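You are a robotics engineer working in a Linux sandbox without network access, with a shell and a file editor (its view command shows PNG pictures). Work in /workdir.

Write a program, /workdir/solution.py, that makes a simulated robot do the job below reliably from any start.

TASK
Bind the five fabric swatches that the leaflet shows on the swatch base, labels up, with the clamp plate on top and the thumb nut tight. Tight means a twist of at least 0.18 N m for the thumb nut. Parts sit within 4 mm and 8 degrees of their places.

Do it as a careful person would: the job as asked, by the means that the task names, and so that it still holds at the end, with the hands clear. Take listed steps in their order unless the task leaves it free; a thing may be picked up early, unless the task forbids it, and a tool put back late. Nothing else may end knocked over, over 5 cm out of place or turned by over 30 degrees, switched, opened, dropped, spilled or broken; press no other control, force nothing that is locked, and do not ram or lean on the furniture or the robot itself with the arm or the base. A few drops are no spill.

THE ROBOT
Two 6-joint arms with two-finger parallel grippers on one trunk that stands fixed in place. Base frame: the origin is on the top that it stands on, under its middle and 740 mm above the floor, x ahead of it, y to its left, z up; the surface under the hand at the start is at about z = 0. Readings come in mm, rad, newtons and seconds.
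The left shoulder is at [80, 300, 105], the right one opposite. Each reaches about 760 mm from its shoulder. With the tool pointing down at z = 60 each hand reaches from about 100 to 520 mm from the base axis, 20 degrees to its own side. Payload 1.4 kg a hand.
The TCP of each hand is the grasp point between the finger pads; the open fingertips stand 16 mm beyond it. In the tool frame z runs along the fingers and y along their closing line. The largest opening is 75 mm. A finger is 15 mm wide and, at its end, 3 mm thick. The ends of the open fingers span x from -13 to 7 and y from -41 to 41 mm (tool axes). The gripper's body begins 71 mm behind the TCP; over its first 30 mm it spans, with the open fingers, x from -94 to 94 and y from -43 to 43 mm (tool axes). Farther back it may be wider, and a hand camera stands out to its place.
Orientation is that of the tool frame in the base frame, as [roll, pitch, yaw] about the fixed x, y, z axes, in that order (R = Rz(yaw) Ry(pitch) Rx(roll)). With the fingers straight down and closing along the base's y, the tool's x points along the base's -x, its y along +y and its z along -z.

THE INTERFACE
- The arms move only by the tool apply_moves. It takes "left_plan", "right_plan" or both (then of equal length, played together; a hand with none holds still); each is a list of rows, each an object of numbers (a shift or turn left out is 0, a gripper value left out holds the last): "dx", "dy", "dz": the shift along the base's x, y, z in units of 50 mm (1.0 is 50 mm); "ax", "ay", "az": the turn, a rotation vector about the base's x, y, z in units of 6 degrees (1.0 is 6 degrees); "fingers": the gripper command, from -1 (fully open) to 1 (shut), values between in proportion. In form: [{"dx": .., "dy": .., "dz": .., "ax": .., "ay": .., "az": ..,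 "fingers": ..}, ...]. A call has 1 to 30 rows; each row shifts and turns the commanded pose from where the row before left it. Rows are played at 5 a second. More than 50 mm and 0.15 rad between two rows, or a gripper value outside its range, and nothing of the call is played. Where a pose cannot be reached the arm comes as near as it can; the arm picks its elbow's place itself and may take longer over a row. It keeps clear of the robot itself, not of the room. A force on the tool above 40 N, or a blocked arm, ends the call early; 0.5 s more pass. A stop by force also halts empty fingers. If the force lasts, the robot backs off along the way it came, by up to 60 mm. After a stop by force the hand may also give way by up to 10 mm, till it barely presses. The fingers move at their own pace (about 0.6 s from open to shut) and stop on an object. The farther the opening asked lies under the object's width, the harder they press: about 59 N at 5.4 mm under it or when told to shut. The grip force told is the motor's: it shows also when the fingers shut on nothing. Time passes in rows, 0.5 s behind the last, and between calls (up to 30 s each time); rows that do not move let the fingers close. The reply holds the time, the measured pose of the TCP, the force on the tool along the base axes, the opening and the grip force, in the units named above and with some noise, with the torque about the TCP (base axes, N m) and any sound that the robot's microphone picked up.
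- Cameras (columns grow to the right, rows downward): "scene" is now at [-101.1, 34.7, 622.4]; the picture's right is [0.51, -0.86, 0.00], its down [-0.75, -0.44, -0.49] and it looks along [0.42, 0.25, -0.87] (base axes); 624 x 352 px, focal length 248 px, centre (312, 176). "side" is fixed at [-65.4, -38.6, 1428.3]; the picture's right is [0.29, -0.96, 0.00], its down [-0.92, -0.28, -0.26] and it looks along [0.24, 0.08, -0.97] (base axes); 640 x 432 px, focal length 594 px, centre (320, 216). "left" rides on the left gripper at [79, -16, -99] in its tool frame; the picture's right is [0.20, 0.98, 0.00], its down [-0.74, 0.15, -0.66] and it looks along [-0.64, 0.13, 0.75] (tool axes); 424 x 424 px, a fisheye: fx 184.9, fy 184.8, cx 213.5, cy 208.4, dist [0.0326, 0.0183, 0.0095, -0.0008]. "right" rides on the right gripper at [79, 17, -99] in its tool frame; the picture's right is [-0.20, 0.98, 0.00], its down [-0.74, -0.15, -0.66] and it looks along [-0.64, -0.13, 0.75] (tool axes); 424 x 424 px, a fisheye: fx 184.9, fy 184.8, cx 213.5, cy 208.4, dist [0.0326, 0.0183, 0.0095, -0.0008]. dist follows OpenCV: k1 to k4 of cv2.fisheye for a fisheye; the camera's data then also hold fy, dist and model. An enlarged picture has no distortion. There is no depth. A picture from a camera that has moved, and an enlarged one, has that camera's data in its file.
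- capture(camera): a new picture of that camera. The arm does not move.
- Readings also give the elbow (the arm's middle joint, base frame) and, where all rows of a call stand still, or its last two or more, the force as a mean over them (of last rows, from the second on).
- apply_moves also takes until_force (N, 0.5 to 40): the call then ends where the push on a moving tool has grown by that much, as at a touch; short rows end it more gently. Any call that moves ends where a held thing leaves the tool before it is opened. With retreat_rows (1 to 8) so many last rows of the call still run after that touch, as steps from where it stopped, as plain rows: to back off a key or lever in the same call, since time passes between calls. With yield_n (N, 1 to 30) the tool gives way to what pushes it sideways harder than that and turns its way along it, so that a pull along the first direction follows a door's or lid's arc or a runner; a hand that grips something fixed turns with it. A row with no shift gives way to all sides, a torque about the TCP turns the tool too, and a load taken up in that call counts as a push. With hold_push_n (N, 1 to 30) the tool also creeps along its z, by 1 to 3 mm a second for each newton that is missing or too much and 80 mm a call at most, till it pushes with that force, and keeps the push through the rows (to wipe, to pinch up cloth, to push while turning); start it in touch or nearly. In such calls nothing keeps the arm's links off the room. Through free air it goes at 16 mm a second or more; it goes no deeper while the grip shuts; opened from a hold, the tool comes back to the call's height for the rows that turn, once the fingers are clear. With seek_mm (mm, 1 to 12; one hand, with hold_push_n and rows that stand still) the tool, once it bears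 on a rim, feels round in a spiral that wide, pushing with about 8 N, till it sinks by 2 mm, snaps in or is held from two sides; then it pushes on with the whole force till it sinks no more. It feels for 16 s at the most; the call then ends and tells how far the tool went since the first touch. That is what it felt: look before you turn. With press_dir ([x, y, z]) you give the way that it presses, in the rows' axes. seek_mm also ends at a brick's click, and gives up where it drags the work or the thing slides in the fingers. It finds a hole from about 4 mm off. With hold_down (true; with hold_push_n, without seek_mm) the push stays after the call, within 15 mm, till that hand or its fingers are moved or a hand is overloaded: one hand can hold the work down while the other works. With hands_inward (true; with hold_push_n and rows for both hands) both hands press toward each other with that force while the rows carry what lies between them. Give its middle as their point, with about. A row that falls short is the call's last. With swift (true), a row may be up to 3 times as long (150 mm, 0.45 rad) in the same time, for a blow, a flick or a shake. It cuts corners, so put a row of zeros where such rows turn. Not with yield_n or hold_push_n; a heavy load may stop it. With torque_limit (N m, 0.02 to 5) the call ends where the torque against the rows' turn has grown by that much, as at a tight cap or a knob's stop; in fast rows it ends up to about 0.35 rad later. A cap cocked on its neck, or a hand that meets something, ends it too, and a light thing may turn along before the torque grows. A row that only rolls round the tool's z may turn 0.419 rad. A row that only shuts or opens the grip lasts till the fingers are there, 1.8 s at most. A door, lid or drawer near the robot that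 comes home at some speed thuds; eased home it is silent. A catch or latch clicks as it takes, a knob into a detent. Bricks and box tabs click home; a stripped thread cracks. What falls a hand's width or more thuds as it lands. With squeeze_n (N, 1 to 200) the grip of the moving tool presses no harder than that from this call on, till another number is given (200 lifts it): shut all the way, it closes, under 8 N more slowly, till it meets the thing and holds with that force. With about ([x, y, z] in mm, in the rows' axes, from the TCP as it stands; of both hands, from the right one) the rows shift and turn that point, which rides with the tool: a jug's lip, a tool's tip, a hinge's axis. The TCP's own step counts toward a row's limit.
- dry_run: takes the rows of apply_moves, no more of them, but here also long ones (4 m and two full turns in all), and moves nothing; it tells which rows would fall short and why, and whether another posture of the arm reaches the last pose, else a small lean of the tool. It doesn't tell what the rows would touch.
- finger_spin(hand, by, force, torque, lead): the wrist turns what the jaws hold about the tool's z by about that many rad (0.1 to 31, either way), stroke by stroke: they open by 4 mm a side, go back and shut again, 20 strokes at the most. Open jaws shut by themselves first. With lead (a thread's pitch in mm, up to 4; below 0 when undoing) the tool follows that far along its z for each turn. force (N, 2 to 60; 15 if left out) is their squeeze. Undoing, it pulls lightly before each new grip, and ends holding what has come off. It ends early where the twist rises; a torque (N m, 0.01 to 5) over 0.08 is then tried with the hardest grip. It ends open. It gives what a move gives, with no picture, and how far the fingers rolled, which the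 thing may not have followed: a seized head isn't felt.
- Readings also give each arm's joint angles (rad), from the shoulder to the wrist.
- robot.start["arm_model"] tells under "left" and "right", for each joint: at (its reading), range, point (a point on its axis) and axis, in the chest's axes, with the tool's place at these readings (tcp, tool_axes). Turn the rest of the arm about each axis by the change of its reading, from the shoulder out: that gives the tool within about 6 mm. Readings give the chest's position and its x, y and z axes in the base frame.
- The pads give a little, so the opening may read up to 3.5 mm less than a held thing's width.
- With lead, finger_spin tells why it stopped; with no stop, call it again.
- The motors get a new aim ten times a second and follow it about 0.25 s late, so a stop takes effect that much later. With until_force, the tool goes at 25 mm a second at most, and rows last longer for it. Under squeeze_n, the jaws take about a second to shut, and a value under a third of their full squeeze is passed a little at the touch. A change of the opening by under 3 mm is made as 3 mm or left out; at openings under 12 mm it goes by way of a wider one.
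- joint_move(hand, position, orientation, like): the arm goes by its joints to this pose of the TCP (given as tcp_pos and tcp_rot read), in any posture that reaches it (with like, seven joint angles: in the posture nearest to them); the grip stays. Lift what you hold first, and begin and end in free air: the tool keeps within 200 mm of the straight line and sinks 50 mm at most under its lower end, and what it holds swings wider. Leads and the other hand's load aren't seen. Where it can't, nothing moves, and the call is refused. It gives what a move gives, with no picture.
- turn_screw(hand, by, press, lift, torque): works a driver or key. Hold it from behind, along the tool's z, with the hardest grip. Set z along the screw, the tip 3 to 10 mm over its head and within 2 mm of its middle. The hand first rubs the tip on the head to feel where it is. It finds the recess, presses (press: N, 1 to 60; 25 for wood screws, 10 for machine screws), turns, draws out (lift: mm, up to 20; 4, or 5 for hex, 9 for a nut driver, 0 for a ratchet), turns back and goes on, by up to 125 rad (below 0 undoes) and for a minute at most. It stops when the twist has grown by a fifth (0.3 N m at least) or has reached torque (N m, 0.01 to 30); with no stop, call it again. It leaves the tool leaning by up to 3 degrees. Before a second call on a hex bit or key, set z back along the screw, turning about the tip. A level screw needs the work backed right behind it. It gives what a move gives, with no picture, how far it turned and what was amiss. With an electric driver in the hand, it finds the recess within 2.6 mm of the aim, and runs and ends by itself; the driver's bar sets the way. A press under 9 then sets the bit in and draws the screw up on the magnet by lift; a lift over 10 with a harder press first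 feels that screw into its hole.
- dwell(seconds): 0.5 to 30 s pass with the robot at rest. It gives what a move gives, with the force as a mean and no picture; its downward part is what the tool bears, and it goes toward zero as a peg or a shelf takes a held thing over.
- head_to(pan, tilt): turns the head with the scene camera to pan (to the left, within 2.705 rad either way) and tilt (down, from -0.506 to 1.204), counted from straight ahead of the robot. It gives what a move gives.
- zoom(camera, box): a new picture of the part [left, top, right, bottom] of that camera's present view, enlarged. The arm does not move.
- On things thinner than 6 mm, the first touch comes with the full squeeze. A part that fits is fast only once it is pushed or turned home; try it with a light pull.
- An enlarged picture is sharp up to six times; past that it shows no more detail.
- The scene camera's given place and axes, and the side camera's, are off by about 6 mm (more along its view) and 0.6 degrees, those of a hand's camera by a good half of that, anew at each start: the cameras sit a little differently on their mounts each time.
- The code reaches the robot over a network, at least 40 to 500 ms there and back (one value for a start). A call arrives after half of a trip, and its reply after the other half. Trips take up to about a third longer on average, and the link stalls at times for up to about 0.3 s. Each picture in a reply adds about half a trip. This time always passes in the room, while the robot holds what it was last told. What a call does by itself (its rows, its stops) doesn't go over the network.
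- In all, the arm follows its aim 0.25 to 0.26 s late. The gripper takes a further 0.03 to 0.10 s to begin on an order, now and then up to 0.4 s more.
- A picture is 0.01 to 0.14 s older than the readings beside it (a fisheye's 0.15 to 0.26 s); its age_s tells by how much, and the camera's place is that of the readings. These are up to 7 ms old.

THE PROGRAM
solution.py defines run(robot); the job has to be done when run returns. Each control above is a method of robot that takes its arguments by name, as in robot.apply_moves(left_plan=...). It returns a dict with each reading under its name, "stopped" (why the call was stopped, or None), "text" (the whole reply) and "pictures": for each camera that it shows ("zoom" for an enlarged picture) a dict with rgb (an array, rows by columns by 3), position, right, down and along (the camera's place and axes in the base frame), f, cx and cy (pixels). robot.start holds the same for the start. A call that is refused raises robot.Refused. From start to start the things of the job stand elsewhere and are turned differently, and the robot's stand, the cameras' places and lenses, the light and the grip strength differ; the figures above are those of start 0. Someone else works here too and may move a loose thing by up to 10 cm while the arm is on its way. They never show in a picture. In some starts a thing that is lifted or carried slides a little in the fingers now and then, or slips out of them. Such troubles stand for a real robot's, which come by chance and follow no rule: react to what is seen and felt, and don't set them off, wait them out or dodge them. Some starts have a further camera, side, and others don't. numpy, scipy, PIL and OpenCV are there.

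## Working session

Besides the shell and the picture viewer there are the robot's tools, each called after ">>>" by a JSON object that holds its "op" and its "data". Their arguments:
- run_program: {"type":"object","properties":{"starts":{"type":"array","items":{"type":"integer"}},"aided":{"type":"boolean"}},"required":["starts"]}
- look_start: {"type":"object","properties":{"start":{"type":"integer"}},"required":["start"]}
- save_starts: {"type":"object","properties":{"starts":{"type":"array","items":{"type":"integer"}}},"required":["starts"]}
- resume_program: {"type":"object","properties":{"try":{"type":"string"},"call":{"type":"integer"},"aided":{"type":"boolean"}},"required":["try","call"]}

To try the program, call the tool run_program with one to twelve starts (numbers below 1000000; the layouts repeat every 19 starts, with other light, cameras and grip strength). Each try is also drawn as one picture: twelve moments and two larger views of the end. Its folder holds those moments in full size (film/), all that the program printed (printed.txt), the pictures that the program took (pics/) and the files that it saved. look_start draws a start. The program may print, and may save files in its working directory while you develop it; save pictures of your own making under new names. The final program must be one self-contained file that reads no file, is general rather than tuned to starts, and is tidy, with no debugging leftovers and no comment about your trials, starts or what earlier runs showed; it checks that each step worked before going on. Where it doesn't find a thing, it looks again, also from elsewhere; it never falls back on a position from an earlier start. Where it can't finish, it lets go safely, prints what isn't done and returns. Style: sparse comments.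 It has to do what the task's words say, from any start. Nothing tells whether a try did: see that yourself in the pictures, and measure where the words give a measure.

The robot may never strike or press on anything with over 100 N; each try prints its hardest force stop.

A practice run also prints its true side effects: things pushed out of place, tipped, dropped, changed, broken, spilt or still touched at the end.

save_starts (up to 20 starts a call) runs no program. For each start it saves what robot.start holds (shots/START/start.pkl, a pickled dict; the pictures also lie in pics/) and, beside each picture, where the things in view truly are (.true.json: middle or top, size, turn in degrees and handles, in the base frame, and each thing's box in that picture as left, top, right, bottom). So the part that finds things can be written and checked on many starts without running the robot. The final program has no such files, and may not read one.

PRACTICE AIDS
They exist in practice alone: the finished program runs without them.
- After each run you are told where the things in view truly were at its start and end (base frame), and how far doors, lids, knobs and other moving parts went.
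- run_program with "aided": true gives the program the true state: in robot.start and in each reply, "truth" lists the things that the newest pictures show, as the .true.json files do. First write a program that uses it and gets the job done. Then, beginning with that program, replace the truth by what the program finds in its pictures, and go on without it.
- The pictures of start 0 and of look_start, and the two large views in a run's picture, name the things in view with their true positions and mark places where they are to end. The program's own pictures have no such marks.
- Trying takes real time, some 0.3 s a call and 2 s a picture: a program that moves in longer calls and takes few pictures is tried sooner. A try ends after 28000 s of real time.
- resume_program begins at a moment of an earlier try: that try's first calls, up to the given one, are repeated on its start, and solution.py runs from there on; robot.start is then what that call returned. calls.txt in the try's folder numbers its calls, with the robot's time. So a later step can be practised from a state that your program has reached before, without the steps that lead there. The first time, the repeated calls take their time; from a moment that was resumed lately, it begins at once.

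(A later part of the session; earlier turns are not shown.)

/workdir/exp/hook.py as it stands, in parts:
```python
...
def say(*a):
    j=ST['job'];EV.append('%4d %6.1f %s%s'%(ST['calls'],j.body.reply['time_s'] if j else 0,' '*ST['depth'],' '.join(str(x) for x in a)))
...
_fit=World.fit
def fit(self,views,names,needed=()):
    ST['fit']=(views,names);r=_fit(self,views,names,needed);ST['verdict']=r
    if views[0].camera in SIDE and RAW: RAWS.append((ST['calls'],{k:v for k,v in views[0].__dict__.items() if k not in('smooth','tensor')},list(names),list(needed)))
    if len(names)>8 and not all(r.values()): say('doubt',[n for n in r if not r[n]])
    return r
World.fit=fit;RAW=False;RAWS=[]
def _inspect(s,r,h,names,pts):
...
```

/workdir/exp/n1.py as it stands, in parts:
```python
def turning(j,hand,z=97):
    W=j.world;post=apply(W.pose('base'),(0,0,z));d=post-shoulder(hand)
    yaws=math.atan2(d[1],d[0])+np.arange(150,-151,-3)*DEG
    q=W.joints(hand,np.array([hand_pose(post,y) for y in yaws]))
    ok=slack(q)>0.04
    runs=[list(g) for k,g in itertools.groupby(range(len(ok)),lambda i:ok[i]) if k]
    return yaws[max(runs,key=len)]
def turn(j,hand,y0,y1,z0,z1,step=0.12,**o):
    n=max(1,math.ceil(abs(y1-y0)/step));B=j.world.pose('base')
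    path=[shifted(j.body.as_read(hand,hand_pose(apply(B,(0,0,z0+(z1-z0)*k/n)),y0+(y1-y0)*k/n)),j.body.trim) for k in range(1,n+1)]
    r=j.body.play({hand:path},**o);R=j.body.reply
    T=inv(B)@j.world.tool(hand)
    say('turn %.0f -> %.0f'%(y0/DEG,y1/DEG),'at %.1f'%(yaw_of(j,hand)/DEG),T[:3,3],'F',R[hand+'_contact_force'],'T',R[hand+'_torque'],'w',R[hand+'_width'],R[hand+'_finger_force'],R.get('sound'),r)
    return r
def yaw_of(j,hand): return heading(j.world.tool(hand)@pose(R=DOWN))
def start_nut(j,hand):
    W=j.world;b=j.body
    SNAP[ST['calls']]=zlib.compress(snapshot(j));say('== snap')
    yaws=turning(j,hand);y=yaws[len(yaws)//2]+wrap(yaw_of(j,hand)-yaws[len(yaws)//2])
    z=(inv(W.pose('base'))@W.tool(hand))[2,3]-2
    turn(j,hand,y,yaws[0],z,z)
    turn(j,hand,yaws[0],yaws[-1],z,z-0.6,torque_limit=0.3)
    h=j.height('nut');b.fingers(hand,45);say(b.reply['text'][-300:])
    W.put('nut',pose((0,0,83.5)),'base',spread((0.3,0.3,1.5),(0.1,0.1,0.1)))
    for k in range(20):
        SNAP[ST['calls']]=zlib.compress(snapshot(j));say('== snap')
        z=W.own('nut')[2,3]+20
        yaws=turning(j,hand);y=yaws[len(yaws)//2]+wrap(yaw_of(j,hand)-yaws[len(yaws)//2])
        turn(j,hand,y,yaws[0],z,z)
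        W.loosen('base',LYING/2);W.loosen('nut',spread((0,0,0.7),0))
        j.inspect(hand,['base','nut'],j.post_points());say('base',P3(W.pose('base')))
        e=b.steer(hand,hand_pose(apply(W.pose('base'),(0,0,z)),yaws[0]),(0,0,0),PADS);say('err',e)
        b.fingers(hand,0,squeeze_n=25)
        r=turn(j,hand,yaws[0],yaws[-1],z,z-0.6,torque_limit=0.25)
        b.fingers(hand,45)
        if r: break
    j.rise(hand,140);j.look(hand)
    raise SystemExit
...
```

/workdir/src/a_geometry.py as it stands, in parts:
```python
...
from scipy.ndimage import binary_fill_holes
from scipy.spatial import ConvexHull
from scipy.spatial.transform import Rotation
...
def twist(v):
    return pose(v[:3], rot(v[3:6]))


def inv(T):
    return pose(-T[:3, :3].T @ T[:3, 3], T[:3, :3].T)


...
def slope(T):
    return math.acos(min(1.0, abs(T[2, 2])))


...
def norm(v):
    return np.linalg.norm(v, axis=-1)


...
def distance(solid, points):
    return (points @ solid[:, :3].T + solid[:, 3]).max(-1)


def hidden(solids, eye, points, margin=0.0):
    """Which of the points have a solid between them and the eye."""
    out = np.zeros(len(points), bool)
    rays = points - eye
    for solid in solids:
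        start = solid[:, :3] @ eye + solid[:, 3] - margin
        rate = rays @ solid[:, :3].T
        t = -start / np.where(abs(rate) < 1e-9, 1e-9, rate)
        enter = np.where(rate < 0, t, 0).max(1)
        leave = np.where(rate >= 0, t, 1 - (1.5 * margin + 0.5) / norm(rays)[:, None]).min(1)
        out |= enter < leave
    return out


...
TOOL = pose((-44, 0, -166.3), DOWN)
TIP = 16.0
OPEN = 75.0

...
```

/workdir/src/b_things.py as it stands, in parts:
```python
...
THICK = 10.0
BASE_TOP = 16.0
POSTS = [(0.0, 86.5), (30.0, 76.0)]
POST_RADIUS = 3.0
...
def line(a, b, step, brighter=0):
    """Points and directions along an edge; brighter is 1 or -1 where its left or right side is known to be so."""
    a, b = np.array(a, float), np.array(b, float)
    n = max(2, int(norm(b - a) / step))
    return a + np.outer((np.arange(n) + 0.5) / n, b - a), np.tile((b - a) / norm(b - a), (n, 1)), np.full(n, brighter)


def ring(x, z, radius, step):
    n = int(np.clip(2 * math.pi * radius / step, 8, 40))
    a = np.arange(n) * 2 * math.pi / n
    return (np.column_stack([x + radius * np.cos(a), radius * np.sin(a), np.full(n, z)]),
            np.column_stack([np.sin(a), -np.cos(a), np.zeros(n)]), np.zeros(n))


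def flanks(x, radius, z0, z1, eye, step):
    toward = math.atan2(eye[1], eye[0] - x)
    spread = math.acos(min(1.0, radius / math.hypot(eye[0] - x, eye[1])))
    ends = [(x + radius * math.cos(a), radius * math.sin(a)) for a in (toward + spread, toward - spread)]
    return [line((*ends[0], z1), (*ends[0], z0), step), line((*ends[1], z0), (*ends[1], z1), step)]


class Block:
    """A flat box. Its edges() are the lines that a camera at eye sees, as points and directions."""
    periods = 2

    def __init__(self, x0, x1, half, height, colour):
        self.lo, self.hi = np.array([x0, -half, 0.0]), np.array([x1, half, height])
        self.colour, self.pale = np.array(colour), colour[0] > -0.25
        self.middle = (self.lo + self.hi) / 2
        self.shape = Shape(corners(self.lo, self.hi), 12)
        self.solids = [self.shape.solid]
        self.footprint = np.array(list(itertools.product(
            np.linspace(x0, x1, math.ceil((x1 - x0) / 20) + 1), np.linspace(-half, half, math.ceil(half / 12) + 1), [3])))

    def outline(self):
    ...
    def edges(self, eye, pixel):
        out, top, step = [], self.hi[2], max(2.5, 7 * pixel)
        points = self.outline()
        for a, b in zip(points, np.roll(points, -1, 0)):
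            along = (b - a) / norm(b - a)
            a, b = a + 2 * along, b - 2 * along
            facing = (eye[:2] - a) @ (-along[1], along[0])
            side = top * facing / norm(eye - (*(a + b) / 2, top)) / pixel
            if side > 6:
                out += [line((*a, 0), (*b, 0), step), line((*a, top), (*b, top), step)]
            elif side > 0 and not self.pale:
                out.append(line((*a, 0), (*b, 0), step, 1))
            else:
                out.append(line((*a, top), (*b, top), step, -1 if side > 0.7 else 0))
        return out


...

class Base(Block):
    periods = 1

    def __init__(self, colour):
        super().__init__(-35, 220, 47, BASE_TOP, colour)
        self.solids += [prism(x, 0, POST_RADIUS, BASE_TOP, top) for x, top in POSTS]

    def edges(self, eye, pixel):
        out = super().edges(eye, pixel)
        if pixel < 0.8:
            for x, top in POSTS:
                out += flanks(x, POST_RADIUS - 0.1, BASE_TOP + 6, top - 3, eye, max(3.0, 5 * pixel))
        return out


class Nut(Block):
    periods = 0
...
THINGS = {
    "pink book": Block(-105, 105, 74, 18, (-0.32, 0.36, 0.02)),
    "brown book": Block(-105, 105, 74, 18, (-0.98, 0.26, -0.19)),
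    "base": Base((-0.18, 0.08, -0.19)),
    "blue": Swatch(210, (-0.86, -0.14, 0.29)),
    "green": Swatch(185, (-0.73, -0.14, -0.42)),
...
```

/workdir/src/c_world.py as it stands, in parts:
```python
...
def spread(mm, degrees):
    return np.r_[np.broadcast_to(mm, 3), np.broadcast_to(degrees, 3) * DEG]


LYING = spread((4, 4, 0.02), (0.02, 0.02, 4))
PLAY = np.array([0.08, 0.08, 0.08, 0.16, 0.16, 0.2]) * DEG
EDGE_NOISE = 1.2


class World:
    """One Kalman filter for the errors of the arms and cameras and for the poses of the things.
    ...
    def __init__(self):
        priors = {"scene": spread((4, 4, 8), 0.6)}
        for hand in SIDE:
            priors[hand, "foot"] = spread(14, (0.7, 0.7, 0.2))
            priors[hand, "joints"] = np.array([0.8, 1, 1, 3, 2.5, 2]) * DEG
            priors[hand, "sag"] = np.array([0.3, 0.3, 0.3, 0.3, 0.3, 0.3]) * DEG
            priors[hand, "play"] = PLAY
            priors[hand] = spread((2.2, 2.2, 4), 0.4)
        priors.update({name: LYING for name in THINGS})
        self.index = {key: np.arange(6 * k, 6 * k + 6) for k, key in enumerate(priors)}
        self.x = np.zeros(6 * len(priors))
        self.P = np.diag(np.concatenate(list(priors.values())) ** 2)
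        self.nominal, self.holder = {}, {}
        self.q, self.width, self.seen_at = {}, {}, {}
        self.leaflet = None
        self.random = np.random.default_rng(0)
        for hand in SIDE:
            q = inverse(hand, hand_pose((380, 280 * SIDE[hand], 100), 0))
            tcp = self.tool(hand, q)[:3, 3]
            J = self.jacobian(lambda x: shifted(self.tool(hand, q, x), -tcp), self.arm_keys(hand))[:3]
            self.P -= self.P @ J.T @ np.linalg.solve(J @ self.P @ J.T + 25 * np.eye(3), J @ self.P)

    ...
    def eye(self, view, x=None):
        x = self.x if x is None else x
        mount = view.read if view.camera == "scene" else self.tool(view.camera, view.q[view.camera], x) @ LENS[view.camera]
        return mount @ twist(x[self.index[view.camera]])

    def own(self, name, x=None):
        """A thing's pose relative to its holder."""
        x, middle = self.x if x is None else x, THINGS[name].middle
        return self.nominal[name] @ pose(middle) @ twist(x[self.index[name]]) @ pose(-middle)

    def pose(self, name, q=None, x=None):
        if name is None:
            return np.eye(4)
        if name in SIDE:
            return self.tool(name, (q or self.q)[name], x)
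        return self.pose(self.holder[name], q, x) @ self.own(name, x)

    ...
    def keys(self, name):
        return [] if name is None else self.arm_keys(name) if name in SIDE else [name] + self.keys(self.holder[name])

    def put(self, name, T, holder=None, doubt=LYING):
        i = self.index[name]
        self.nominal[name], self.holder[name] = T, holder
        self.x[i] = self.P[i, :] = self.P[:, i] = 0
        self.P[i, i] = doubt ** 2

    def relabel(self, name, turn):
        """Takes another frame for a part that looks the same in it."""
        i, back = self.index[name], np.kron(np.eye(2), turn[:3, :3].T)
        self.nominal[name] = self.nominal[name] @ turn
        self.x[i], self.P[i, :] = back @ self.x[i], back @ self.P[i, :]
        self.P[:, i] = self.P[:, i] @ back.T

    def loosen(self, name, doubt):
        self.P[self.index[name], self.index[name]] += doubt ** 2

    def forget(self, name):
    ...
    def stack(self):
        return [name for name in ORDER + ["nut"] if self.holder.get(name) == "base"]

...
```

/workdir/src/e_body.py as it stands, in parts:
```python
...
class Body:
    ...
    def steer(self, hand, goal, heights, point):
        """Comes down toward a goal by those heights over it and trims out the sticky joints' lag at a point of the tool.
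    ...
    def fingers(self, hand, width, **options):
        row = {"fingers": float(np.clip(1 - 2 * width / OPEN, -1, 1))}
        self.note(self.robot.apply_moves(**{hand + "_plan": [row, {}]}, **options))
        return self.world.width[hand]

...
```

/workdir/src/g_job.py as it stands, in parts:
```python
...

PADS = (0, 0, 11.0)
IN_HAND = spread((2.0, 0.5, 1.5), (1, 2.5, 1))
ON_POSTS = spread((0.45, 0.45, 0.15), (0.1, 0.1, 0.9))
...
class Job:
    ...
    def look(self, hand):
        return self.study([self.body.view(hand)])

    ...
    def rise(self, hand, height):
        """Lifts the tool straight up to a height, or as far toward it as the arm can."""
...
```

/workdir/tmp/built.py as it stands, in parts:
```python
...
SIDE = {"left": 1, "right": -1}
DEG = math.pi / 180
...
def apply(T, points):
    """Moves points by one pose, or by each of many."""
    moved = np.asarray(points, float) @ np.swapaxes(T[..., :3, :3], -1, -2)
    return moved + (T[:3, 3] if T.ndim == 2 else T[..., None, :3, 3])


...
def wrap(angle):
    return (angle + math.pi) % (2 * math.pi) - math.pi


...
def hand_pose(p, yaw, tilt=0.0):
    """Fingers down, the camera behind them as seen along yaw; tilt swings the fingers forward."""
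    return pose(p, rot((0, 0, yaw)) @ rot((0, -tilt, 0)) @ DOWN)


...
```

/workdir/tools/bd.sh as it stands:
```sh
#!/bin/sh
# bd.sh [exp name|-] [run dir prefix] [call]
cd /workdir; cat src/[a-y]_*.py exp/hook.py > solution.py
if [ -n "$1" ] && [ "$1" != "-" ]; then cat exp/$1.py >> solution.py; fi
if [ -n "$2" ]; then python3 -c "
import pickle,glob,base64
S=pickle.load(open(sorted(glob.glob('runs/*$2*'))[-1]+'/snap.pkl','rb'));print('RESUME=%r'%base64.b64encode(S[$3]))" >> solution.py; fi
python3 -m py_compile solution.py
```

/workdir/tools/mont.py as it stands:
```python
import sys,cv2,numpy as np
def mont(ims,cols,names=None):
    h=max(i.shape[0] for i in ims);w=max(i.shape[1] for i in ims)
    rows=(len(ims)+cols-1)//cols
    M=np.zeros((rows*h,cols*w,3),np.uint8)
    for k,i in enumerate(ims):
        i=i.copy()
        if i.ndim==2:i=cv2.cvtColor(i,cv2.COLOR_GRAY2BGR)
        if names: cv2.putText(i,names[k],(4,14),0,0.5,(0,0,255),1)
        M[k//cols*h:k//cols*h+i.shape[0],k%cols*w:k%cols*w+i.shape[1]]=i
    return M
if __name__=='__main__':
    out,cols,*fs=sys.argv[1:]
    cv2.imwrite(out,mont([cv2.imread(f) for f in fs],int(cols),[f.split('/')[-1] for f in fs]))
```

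View /workdir/tmp/a.png

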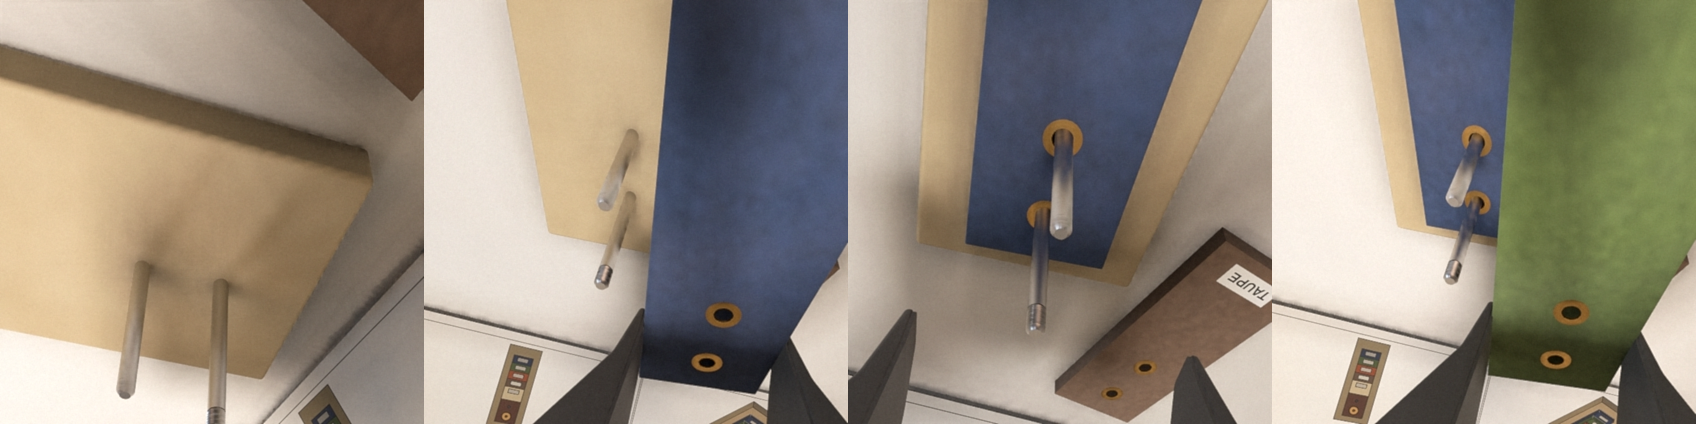

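```bash
cd /workdir; python3 - <<'EOF'
import re
s=open('exp/hook.py').read()
s=s.replace("""    ST['fit']=(views,names);r=_fit(self,views,names,needed);ST['verdict']=r
    if views[0].camera in SIDE and RAW: RAWS.append((ST['calls'],{k:v for k,v in views[0].__dict__.items() if k not in('smooth','tensor')},list(names),list(needed)))""",
"""    if views[0].camera in SIDE and RAW and (needed or RAW>1): RAWS.append((ST['calls'],{k:v for k,v in views[0].__dict__.items() if k not in('smooth','tensor')},list(names),list(needed),zlib.compress(pickle.dumps(self.__dict__))))
    ST['fit']=(views,names);r=_fit(self,views,names,needed);ST['verdict']=r""")
s=s.replace("RAW=False","RAW=1")
open('exp/hook.py','w').write(s)
import cv2,numpy as np
a=cv2.imread('runs/016_start22/pics/124_zoom.png')[190:350,150:270]
b=cv2.imread('runs/016_start22/pics/092_zoom.png')[160:320,130:250]
c=cv2.imread('runs/016_start22/pics/023_zoom.png')[100:260,304:424]
cv2.imwrite('tmp/a.png',cv2.resize(np.hstack([a,b,c]),None,fx=4,fy=4,interpolation=cv2.INTER_CUBIC))
EOF
cat exp/dev.py | head -60
```

```text
import sys,pickle,glob,time,os
sys.path[:0]=['/workdir/tools']
from mont import mont
_src=''.join(open(f).read() for f in sorted(glob.glob('/workdir/src/[a-y]_*.py')))
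open('/workdir/tmp/built.py','w').write(_src)
exec(compile(_src,'/workdir/tmp/built.py','exec'))
np.set_printoptions(precision=2,suppress=True,linewidth=170)
NAMES={'swatch base':'base','clamp plate':'plate','thumb nut':'nut','pink catalogue':'pink book','brown catalogue':'brown book'}
def short(n): return NAMES.get(n,'far' if 'catalogue' in n else n.split()[0])
def truth_pose(t):
    th=THINGS[short(t['name'])];T=flat(t['centre'][0],t['centre'][1],math.radians(t['yaw']-90))
    return T@pose(-th.middle*(1,1,0))
def rundir(s): return glob.glob(f'/workdir/runs/00[78]_start{s}')[0]
def mkview(l):
    r=l['read'];return View(l['cam'],l['pic'],{h:np.delete(np.array(r[h+'_joint angles']),2) for h in SIDE},{h:r[h+'_width'] for h in SIDE})
def load(s):
    L=pickle.load(open((rundir(s) if isinstance(s,int) else s)+'/log.pkl','rb'))
    for l in L: l['view']=mkview(l)
    return L
def draw(W,view,names=None,k=1.5,solids=False):
    im=cv2.resize(view.rgb[:,:,::-1],None,fx=k,fy=k,interpolation=cv2.INTER_CUBIC);eye=W.eye(view)
    if solids:
        u,v=np.meshgrid(np.arange(0,im.shape[1],2),np.arange(0,im.shape[0],2));d=(np.dstack([u,v]).reshape(-1,2)/k-view.centre)/view.focal
        if view.fisheye is None: D=np.c_[d,np.ones(len(d))]
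        else:
            r=norm(d)+1e-9;t=r.copy()
            for _ in range(8): t=r/np.polyval([*view.fisheye[::-1],1],t*t)
            D=np.c_[d/r[:,None]*np.sin(t)[:,None],np.cos(t)]
        m=hidden(W.robot_solids(view)+FOOT_PLATES,eye[:3,3],apply(eye,D*2000)).reshape(u.shape).astype(np.uint8)
        cs,_=cv2.findContours(m,cv2.RETR_LIST,cv2.CHAIN_APPROX_NONE);cv2.drawContours(im,[c*2 for c in cs],-1,(255,255,0),1)
    os_=W.outlines(view,names or list(W.holder),W.x)
    for o,(px,n) in zip(os_,W.traces(os_,W.x)):
        e=view.edge_offsets(px,n,o.signs,2.5)
        for p,ee in zip(px,e): cv2.circle(im,tuple(((p+.5)*k-.5).round().astype(int)),1,(0,255,0) if abs(ee)<1.6 else (0,0,255),-1)
    return im
```

View /workdir/tmp/a.png

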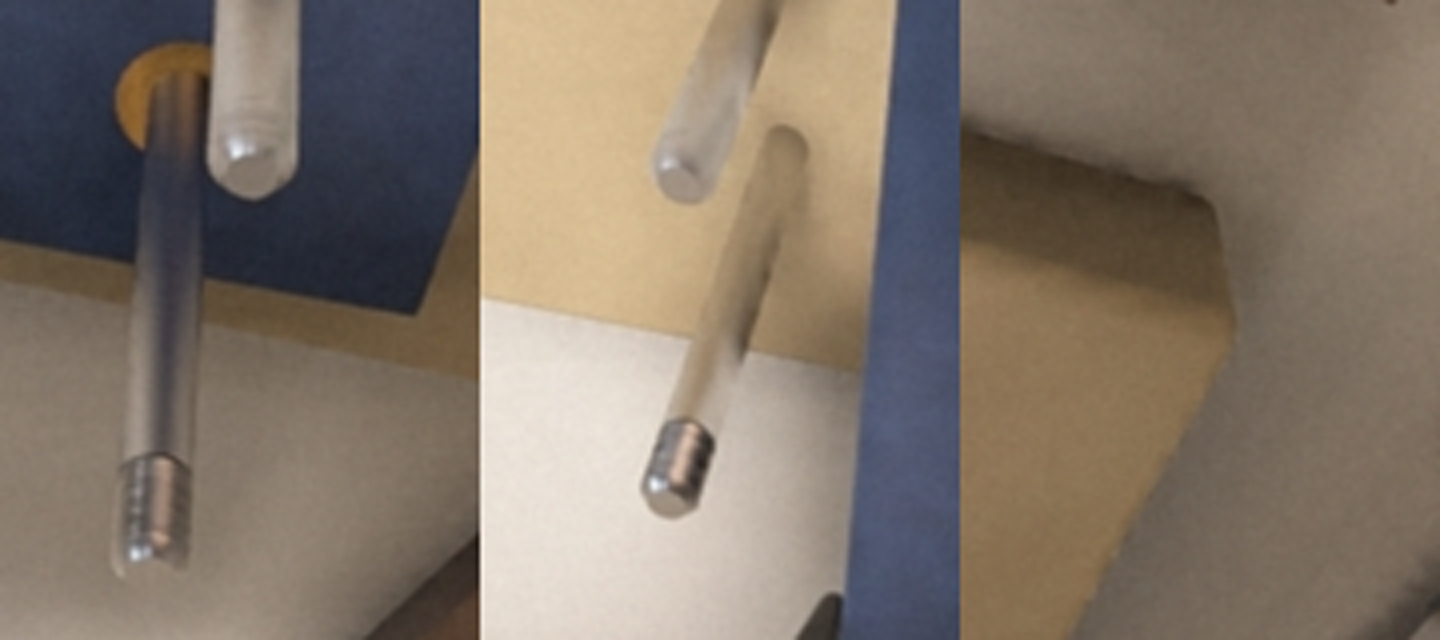

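```bash
cd /workdir; head -3 runs/018_start22/calls.txt; tail -2 runs/018_start22/calls.txt; python3 - <<'EOF'
s=open('exp/n1.py').read()
s=s[:s.index('def start_nut')]+'''
def EXPERIMENT(j):
    W=j.world;b=j.body;hand='left';z=99
    yaws=turning(j,hand);y=yaws[len(yaws)//2]+wrap(yaw_of(j,hand)-yaws[len(yaws)//2])
    for rep in range(2):
        turn(j,hand,y,yaws[0],z,z)
        e=b.steer(hand,hand_pose(apply(W.pose('base'),(0,0,z)),yaws[0]),(0,0,0,0),PADS);say('err',e)
        b.fingers(hand,0,squeeze_n=200)
        ys=yaws[0]-np.r_[0,120*(rep==0),np.arange(130 if rep==0 else 5,235 if rep==0 else 70,10 if rep==0 else 5)]*DEG
        for a,c in zip(ys,ys[1:]):
            turn(j,hand,a,c,z,z,0.06)
            if b.reply[hand+'_torque'][2]>0.9: break
        y=c;b.fingers(hand,45);say(b.reply.keys() if rep==0 else '')
    j.rise(hand,140);j.look(hand)
'''
open('exp/n2.py','w').write(s)
EOF
tools/bd.sh n2 018_start22 870
```

```text
1 0.1 s capture
2 0.3 s zoom
3 0.5 s capture
900 1230.1 s apply_moves
901 1230.2 s capture
```

>>> {"op": "resume_program", "data": {"try": "018_start22", "call": 870}}

```text
start 22: the program ran to its end; ended at 1229 s after 45 calls; force stops 0; side effects: none; picture: runs/019_start22/film.png
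truly, at the start (base frame, mm): swatch base middle [399.0, 81.0, 44.0], turned -84.0 degrees; blue swatch middle [343.0, -194.0, 5.0], turned -91.0 degrees; green swatch middle [239.0, 209.0, 5.0], turned -74.0 degrees; orange swatch middle [387.0, 424.0, 5.0], turned -92.0 degrees; brown swatch middle [459.0, 200.0, 5.0], turned -101.0 degrees; cream swatch middle [385.0, 326.0, 5.0], turned -84.0 degrees; clamp plate middle [207.0, -334.0, 5.0], turned -70.0 degrees; thumb nut middle [494.0, -174.0, 7.0], turned -40.0 degrees; pink catalogue middle [404.0, -455.0, 9.0], turned -93.0 degrees; purple swatch middle [354.0, -120.0, 5.0], turned 90.0 degrees; grey swatch middle [354.0, 500.0, 5.0], turned 90.0 degrees; leaflet middle [656.0, 140.0, 133.0], turned -92.0 degrees; brown catalogue middle [414.0, 655.0, 9.0], turned -86.0 degrees
truly, at the end (base frame, mm): swatch base middle [301.0, 94.0, 44.0], turned -83.0 degrees; blue swatch middle [309.0, 95.0, 23.0], turned -82.0 degrees; green swatch middle [321.0, 99.0, 33.0], turned -85.0 degrees; orange swatch middle [333.0, 100.0, 43.0], turned -85.0 degrees; brown swatch middle [346.0, 101.0, 53.0], turned -86.0 degrees; cream swatch middle [359.0, 101.0, 63.0], turned -81.0 degrees; clamp plate middle [379.0, 104.0, 73.0], turned 97.0 degrees; thumb nut middle [393.0, 106.0, 85.0], turned 111.0 degrees; leaflet middle [656.0, 140.0, 133.0], turned -92.0 degrees; purple swatch middle [354.0, -120.0, 5.0], turned 90.0 degrees; pink catalogue middle [404.0, -455.0, 9.0], turned -93.0 degrees; grey swatch middle [354.0, 500.0, 5.0], turned 90.0 degrees
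END stack ['blue', 'green', 'orange', 'brown', 'cream', 'plate', 'nut'] tight False calls 915 pecks 0 real 153
```

```bash
cd /workdir; cut -c1-430 $(ls -d runs/*|tail -1)/events.txt
```

```text
 872 1160.5 turn -147 -> 92 at 92.4 [ 2.16 -3.28 97.56] F [6.2, -0.9, 0.9] T [0.08, 0.01, 0.0] w 45.5 0.1 None None
 876 1163.8 err [-0.43 -0.13 -1.4 ]
 877 1165.0 fingers 0 -> 24.1 58.5
 879 1173.6 turn 92 -> -28 at -26.3 [ -0.51   0.48 100.11] F [9.2, -4.5, 6.1] T [0.21, 0.02, 0.06] w 24.1 57.6 None None
 880 1175.4 turn -28 -> -38 at -36.3 [ -0.16   0.84 100.17] F [5.9, -2.2, 2.6] T [-0.05, -0.05, 0.05] w 24.1 58.1 None None
 881 1177.0 turn -38 -> -48 at -46.4 [ -0.52   0.68 100.05] F [5.6, -3.5, 4.1] T [-0.01, -0.15, 0.08] w 24.1 57.9 None None
 882 1178.6 turn -48 -> -58 at -56.7 [ -0.08   0.86 100.03] F [8.3, -5.3, 4.9] T [0.01, 0.04, 0.05] w 24.1 57.6 None None
 883 1180.2 turn -58 -> -68 at -66.7 [ -0.29   0.46 100.02] F [8.7, -5.0, 5.2] T [0.15, 0.18, 0.08] w 24.1 58.3 None None
 884 1181.9 turn -68 -> -78 at -75.9 [ -0.53   0.71 100.3 ] F [6.2, -5.3, 2.0] T [0.01, -0.37, 0.1] w 24.1 57.7 None None
 885 1183.5 turn -78 -> -88 at -86.2 [  0.2    1.03 100.08] F [6.5, -5.0, 3.5] T [-0.07, -0.1, 0.06] w 24.1 57.7 None None
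 886 1185.1 turn -88 -> -98 at -96.1 [ 0.17  0.76 99.95] F [6.0, -3.6, 3.9] T [-0.07, -0.21, 0.06] w 24.1 57.8 None None
 887 1186.8 turn -98 -> -108 at -106.2 [-0.2   0.13 99.93] F [5.3, -5.2, 4.0] T [-0.01, -0.2, 0.09] w 24.1 57.6 None None
 888 1188.4 turn -108 -> -118 at -115.7 [ -0.42  -0.25 100.09] F [4.6, -3.8, 1.4] T [-0.12, -0.36, 0.12] w 24.1 57.5 None None
 889 1190.1 turn -118 -> -128 at -126.2 [  0.05  -0.01 100.03] F [4.3, -4.5, 1.6] T [-0.13, -0.23, 0.13] w 24.1 58.4 None None
 890 1191.7 turn -128 -> -138 at -135.4 [ 0.15 -0.   99.96] F [4.5, -4.1, 1.1] T [-0.2, -0.3, 0.12] w 24.1 58.3 None None
 891 1193.0 dict_keys(['stopped', 'text', 'time_s', 'left_tcp_pos', 'left_tcp_rot', 'left_contact_force', 'left_mean force', 'left_torque', 'left_width', 'left_finger_force', 'left_joint angles', 'left_elbow', 'right_tcp_pos', 'right_tcp_rot', 'right_contact_force', 'right_mean force', 'right_torque', 'right_width', 'right_finger_force', 'right_joint angles', 'right_elbow', "left joints allow a turn about the tool's z of", 'ch
 893 1201.4 turn -138 -> 92 at 92.6 [ 1.12  0.19 99.74] F [6.5, -2.2, 0.9] T [0.07, 0.05, -0.05] w 45.1 0.2 None None
 897 1204.7 err [ 0.38  0.2  -0.55]
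 898 1205.9 fingers 0 -> 24.8 58.6
 899 1207.1 turn 92 -> 92 at 92.8 [-0.14 -0.28 99.67] F [5.8, -2.2, 1.0] T [0.1, 0.1, -0.03] w 24.8 58.1 None None
 900 1208.5 turn 92 -> 87 at 89.5 [-0.62 -0.95 99.56] F [-2.1, 0.3, -0.4] T [0.09, 0.35, 0.19] w 24.8 57.3 None None
 901 1210.0 turn 87 -> 82 at 84.7 [-0.6  -0.89 99.43] F [-0.5, 0.1, 1.1] T [0.16, 0.3, 0.2] w 24.8 58.2 None None
 902 1211.4 turn 82 -> 77 at 79.6 [-0.78 -0.89 99.6 ] F [-7.5, 1.9, 0.7] T [0.14, 0.2, 0.23] w 24.8 57.9 None None
 903 1212.8 turn 77 -> 72 at 75.3 [-0.34 -0.   99.67] F [-6.9, 1.9, -0.3] T [0.05, 0.21, 0.25] w 24.8 57.8 None None
 904 1214.3 turn 72 -> 67 at 70.0 [-0.25  0.06 99.45] F [-8.6, 2.8, 0.5] T [-0.1, -0.35, 0.39] w 24.8 58.0 None None
 905 1215.7 turn 67 -> 62 at 65.4 [-0.36  0.3  99.73] F [-9.9, 2.4, 0.2] T [-0.03, -0.23, 0.44] w 24.8 58.1 None None
 906 1217.1 turn 62 -> 57 at 60.8 [-0.13  0.6  99.6 ] F [-7.7, 3.1, 0.7] T [0.1, 0.03, 0.39] w 24.8 58.0 None None
 907 1218.5 turn 57 -> 52 at 55.0 [-0.18  0.67 99.6 ] F [-7.7, 3.7, 0.1] T [0.05, 0.06, 0.25] w 24.4 58.5 None None
 908 1219.9 turn 52 -> 47 at 49.2 [-0.26  0.31 99.5 ] F [-8.1, 3.3, 0.6] T [0.04, 0.04, 0.16] w 24.4 58.0 None None
 909 1221.3 turn 47 -> 42 at 45.5 [-0.56  0.29 99.58] F [-8.7, 3.9, 0.6] T [0.04, -0.05, 0.39] w 24.1 57.4 None None
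 910 1222.8 turn 42 -> 37 at 41.3 [-0.81  0.48 99.87] F [-8.0, 4.4, -0.3] T [-0.08, 0.01, 0.5] w 24.1 57.7 None None
 911 1224.2 turn 37 -> 32 at 36.9 [-1.06  0.45 99.87] F [-8.5, 3.5, 0.6] T [0.06, 0.03, 0.63] w 24.1 58.2 None None
 912 1225.6 turn 32 -> 27 at 32.4 [-0.75  0.75 99.78] F [-7.2, 4.4, 0.3] T [-0.04, 0.05, 0.63] w 24.4 58.2 None None
 913 1226.8 
 915 1228.6  doubt ['green', 'orange']
 915 1228.6 study left seen ['purple', 'brown', 'cream', 'plate', 'nut'] lost ['brown book']
```

```bash
cd /workdir; cut -c1-200 runs/016_start23/events.txt | head -48; cat runs/016_start23/printed.txt | head -5
```

```text
   5    6.6 == step
   5    6.6 search
  13    8.0  study scene seen ['pink book', 'base', 'blue', 'green', 'orange', 'purple', 'brown', 'cream', 'plate', 'nut'] lost ['brown book', 'grey']
  13    8.0 == step
  13    8.0 take blue right (170.0,0.0,17.0|180.0)
  16   27.1   study right seen ['pink book', 'blue'] lost ['brown book', 'grey']
  18   30.0   inspect ['blue'] True
  23   36.2  round [-0.14  0.25 -0.45] F [-1.5, 1.2, 2.4] trim [ 1.69 -0.59 -1.4 ]
  24   38.2  fingers 0 -> 55.1 57.5
  25   40.6 put_down blue right (152.2,-131.1,0.0|101.0)
  27   47.5  study right seen ['base', 'blue', 'purple', 'brown', 'nut'] lost ['brown book', 'grey']
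  34   58.5 == step
  34   58.5 take blue left (19.5,-0.0,17.8|-0.0)
  40   78.6   study left seen ['blue', 'purple', 'plate'] lost ['brown book', 'grey']
  42   81.4   inspect ['blue'] True
  47   87.7  round [-0.52 -0.25 -0.55] F [0.1, 0.2, 3.2] trim [ 0.16 -2.39 -1.09]
  48   89.7  fingers 0 -> 55.0 57.2
  49   92.1 bind blue left
  49   92.1  sight blue left
  49   92.1   route left 3 [[151.0, -115.0, 65.0], [335.0, 159.0, 133.0], [337.0, 190.0, 121.0]]
  50   95.3   STOP stopped in row 6 (left hand): the held thing left the tool; the commanded pose is now the measured one
  50   95.3   FAIL stopped in row 6 (left hand): the held thing left the tool; the commanded pose is now the measured one
  50   95.3 recover
  52   98.3 == step
  52   98.3 search
  52   98.3  route left 3 [[268.0, -16.0, 98.0], [330.0, 420.0, 133.0], [84.0, 534.0, 165.0]]
  61  106.5  study scene seen ['orange', 'cream', 'base', 'green', 'purple', 'brown', 'plate', 'nut', 'pink book', 'blue'] lost ['brown book', 'grey']
  61  106.5 == step
  61  106.5 take blue left (17.3,-0.0,17.8|-0.0)
  65  122.7   study left seen ['pink book', 'blue', 'purple', 'brown', 'nut'] lost ['brown book', 'grey']
  67  125.3   inspect ['blue'] True
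  73  132.7  round [-0.43  0.15 -0.15] F [-0.5, -0.1, 3.6] trim [ 1.58 -0.77 -2.57]
  74  134.6  fingers 0 -> 55.1 57.3
  75  137.1 bind blue left
  75  137.1  sight blue left
  75  137.1   route left 4 [[229.0, -76.0, 65.0], [325.0, 85.0, 119.0], [333.0, 132.0, 123.0], [339.0, 190.0, 121.0]]
  77  141.5   study left seen ['base', 'blue', 'green', 'orange', 'purple', 'brown', 'cream', 'plate'] lost ['brown book', 'grey']
  79  143.9   inspect ['base', 'blue'] True [ -9.09 -47.26  98.96] [0.8  0.13 0.68]
  86  153.7  peck [0. 0. 0.] -> [ 0.03 -0.09 81.07] [-0.04 -0.14 -0.29] F [0.8, 0.2, 2.5] trim [ 1.26  0.79 -1.37]
  86  153.7  lower blue left [0. 0. 0.]
  98  171.2   FAIL the blue part sticks on the posts
  98  171.2 recover
 101  177.2 == step
 101  177.2 search
 101  177.2  route left 4 [[329.0, 139.0, 107.0], [304.0, 158.0, 109.0], [316.0, 204.0, 133.0], [75.0, 525.0, 159.0]]
 111  186.9  study scene seen ['orange', 'cream', 'base', 'green', 'purple', 'brown', 'plate', 'nut', 'pink book', 'grey'] lost ['brown book', 'blue']
 113  196.0  study left seen ['base', 'orange', 'purple', 'brown', 'cream', 'grey'] lost ['brown book', 'blue']
 116  204.5  study right seen ['pink book', 'purple'] lost ['brown book', 'blue']
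Trying again: stopped in row 6 (left hand): the held thing left the tool; the commanded pose is now the measured one.
Trying again: the blue part sticks on the posts.
Trying again: not found: blue.
Trying again: not found: blue.
Trying again: not found: blue.
```

```bash
cd /workdir
python3 - <<'EOF'
import re
def sub(f,a,b,n=1):
    s=open(f).read(); assert s.count(a)>=1,(f,a); open(f,'w').write(s.replace(a,b) if n==0 else s.replace(a,b,n))
f='src/a_geometry.py'
sub(f,"from scipy.spatial import ConvexHull","from scipy.optimize import linprog\nfrom scipy.spatial import ConvexHull")
sub(f,'''def hidden(solids, eye''','''def roof(solid, points):
    """The height of a solid's top over each point; 0 where it is not there."""
    up = solid[solid[:, 2] > 0.05]
    z = (-(points[:, :2] @ up[:, :2].T + up[:, 3]) / up[:, 2]).min(1)
    return np.where(distance(solid, np.column_stack([points[:, :2], z])) < 0.1, z, 0)


def hidden(solids, eye''')
f='src/b_things.py'
sub(f,"BASE_TOP = 16.0\nPOSTS = [(0.0, 86.5), (30.0, 76.0)]","BASE_TOP = 18.0\nPOSTS = [(0.0, 87.0), (30.0, 76.0)]")
sub(f,'''    periods = 2

''','''    periods = 2
    rounding = 0.0

''')
sub(f,'''            a, b = a + 2 * along, b - 2 * along
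            facing = (eye[:2] - a) @ (-along[1], along[0])
            side = top * facing / norm(eye - (*(a + b) / 2, top)) / pixel
            if side > 6:
                out += [line((*a, 0), (*b, 0), step), line((*a, top), (*b, top), step)]
            elif side > 0 and not self.pale:
                out.append(line((*a, 0), (*b, 0), step, 1))
            else:
                out.append(line((*a, top), (*b, top), step, -1 if side > 0.7 else 0))
        return out
''','''            a, b, outward = a + 2 * along, b - 2 * along, np.array([-along[1], along[0]])
            facing = (eye[:2] - a) @ outward
            side = top * facing / norm(eye - (*(a + b) / 2, top)) / pixel

            def rim(z, rise, brighter=0):
                """The line on a rounded edge along which the surface looks up by that angle."""
                inset = self.rounding * (1 - math.cos(rise)) * outward
                z += self.rounding * (math.sin(rise) - (1 if z else -1))
                return line((*a - inset, z), (*b - inset, z), step, brighter)

            grazing = math.atan2(-facing, eye[2] - top)
            if side > 6:
                out += [rim(0, grazing), rim(top, math.pi / 4)]
            elif side > 0 and not self.pale:
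                out.append(rim(0, grazing, 1))
            else:
                out.append(rim(top, math.pi / 4, -1) if side > 0.7 else rim(top, grazing))
        return out
''')
sub(f,'''class Base(Block):
    periods = 1
''','''class Base(Block):
    periods = 1
    rounding = 2.0
''')
sub(f,'''                out += flanks(x, POST_RADIUS - 0.1, BASE_TOP + 6, top - 3, eye, max(3.0, 5 * pixel))
''','''                out += flanks(x, POST_RADIUS - 0.1, BASE_TOP + 6, top - 3, eye, max(3.0, 5 * pixel))
                points, ways, signs = ring(x, top - 1.1, POST_RADIUS - 0.1, max(0.8, 2.5 * pixel))
                far = (points[:, :2] - (x, 0)) @ (eye[:2] - (x, 0)) < 0
                out.append((points[far], ways[far], signs[far]))
''')
f='src/c_world.py'
sub(f,'''LYING = spread((4, 4, 0.02), (0.02, 0.02, 4))
''','''LYING = spread((4, 4, 0.02), (0.02, 0.02, 4))
PROPPED = spread((4, 4, 3), (4, 3, 4))
IN_HAND = spread((2.0, 0.5, 1.5), (1, 2.5, 1))
ON_POSTS = spread((0.45, 0.4, 0.15), (0.1, 0.1, 1.6))
ON_THREAD = spread((0.25, 0.25, 0.8), 0.3)
''')
sub(f,"self.nominal, self.holder = {}, {}","self.nominal, self.holder, self.pivot, self.doubt = {}, {}, {}, {}")
sub(f,'''        x, middle = self.x if x is None else x, THINGS[name].middle
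        return self.nominal[name] @ pose(middle) @ twist(x[self.index[name]]) @ pose(-middle)
''','''        x, pivot = self.x if x is None else x, self.pivot[name]
        return self.nominal[name] @ pose(pivot) @ twist(x[self.index[name]]) @ pose(-pivot)
''')
sub(f,'''    def put(self, name, T, holder=None, doubt=LYING):
        i = self.index[name]
        self.nominal[name], self.holder[name] = T, holder
''','''    def put(self, name, T, holder=None):
        """Notes a thing's pose relative to its holder, with as much doubt as that holder leaves."""
        i, pivot = self.index[name], THINGS[name].middle
        if holder in SIDE:
            doubt, pivot = IN_HAND, apply(inv(T), PADS)
        elif holder:
            doubt, pivot = (ON_THREAD, pivot) if name == "nut" else (ON_POSTS, np.array([15.0, 0, 0]))
        else:
            doubt = LYING if abs(T[2, 3]) < 1 and slope(T) < DEG else PROPPED
        self.nominal[name], self.holder[name], self.pivot[name], self.doubt[name] = T, holder, pivot, doubt
''')
sub(f,'''        self.nominal[name] = self.nominal[name] @ turn
''','''        self.nominal[name], self.pivot[name] = self.nominal[name] @ turn, apply(inv(turn), self.pivot[name])
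''')
sub(f,'''    def loosen(self, name, doubt):
        self.P[self.index[name], self.index[name]] += doubt ** 2
''','''    def loosen(self, name, share=1.0):
        """Allows for a thing having moved since it was last seen."""
        self.P[self.index[name], self.index[name]] += (share * self.doubt[name]) ** 2
        if name == "base":
            for part in self.stack():
                self.put(part, self.own(part) if part == "nut" else self.nominal[part], "base")

    def propped(self, name):
        return self.holder[name] is None and self.doubt[name][2] > 1
''')
sub('src/a_geometry.py',"TIP = 16.0\n","PADS = (0, 0, 11.0)\n")
EOF
grep -n "TIP\b" src/*.py
```

```text
(no output)
```

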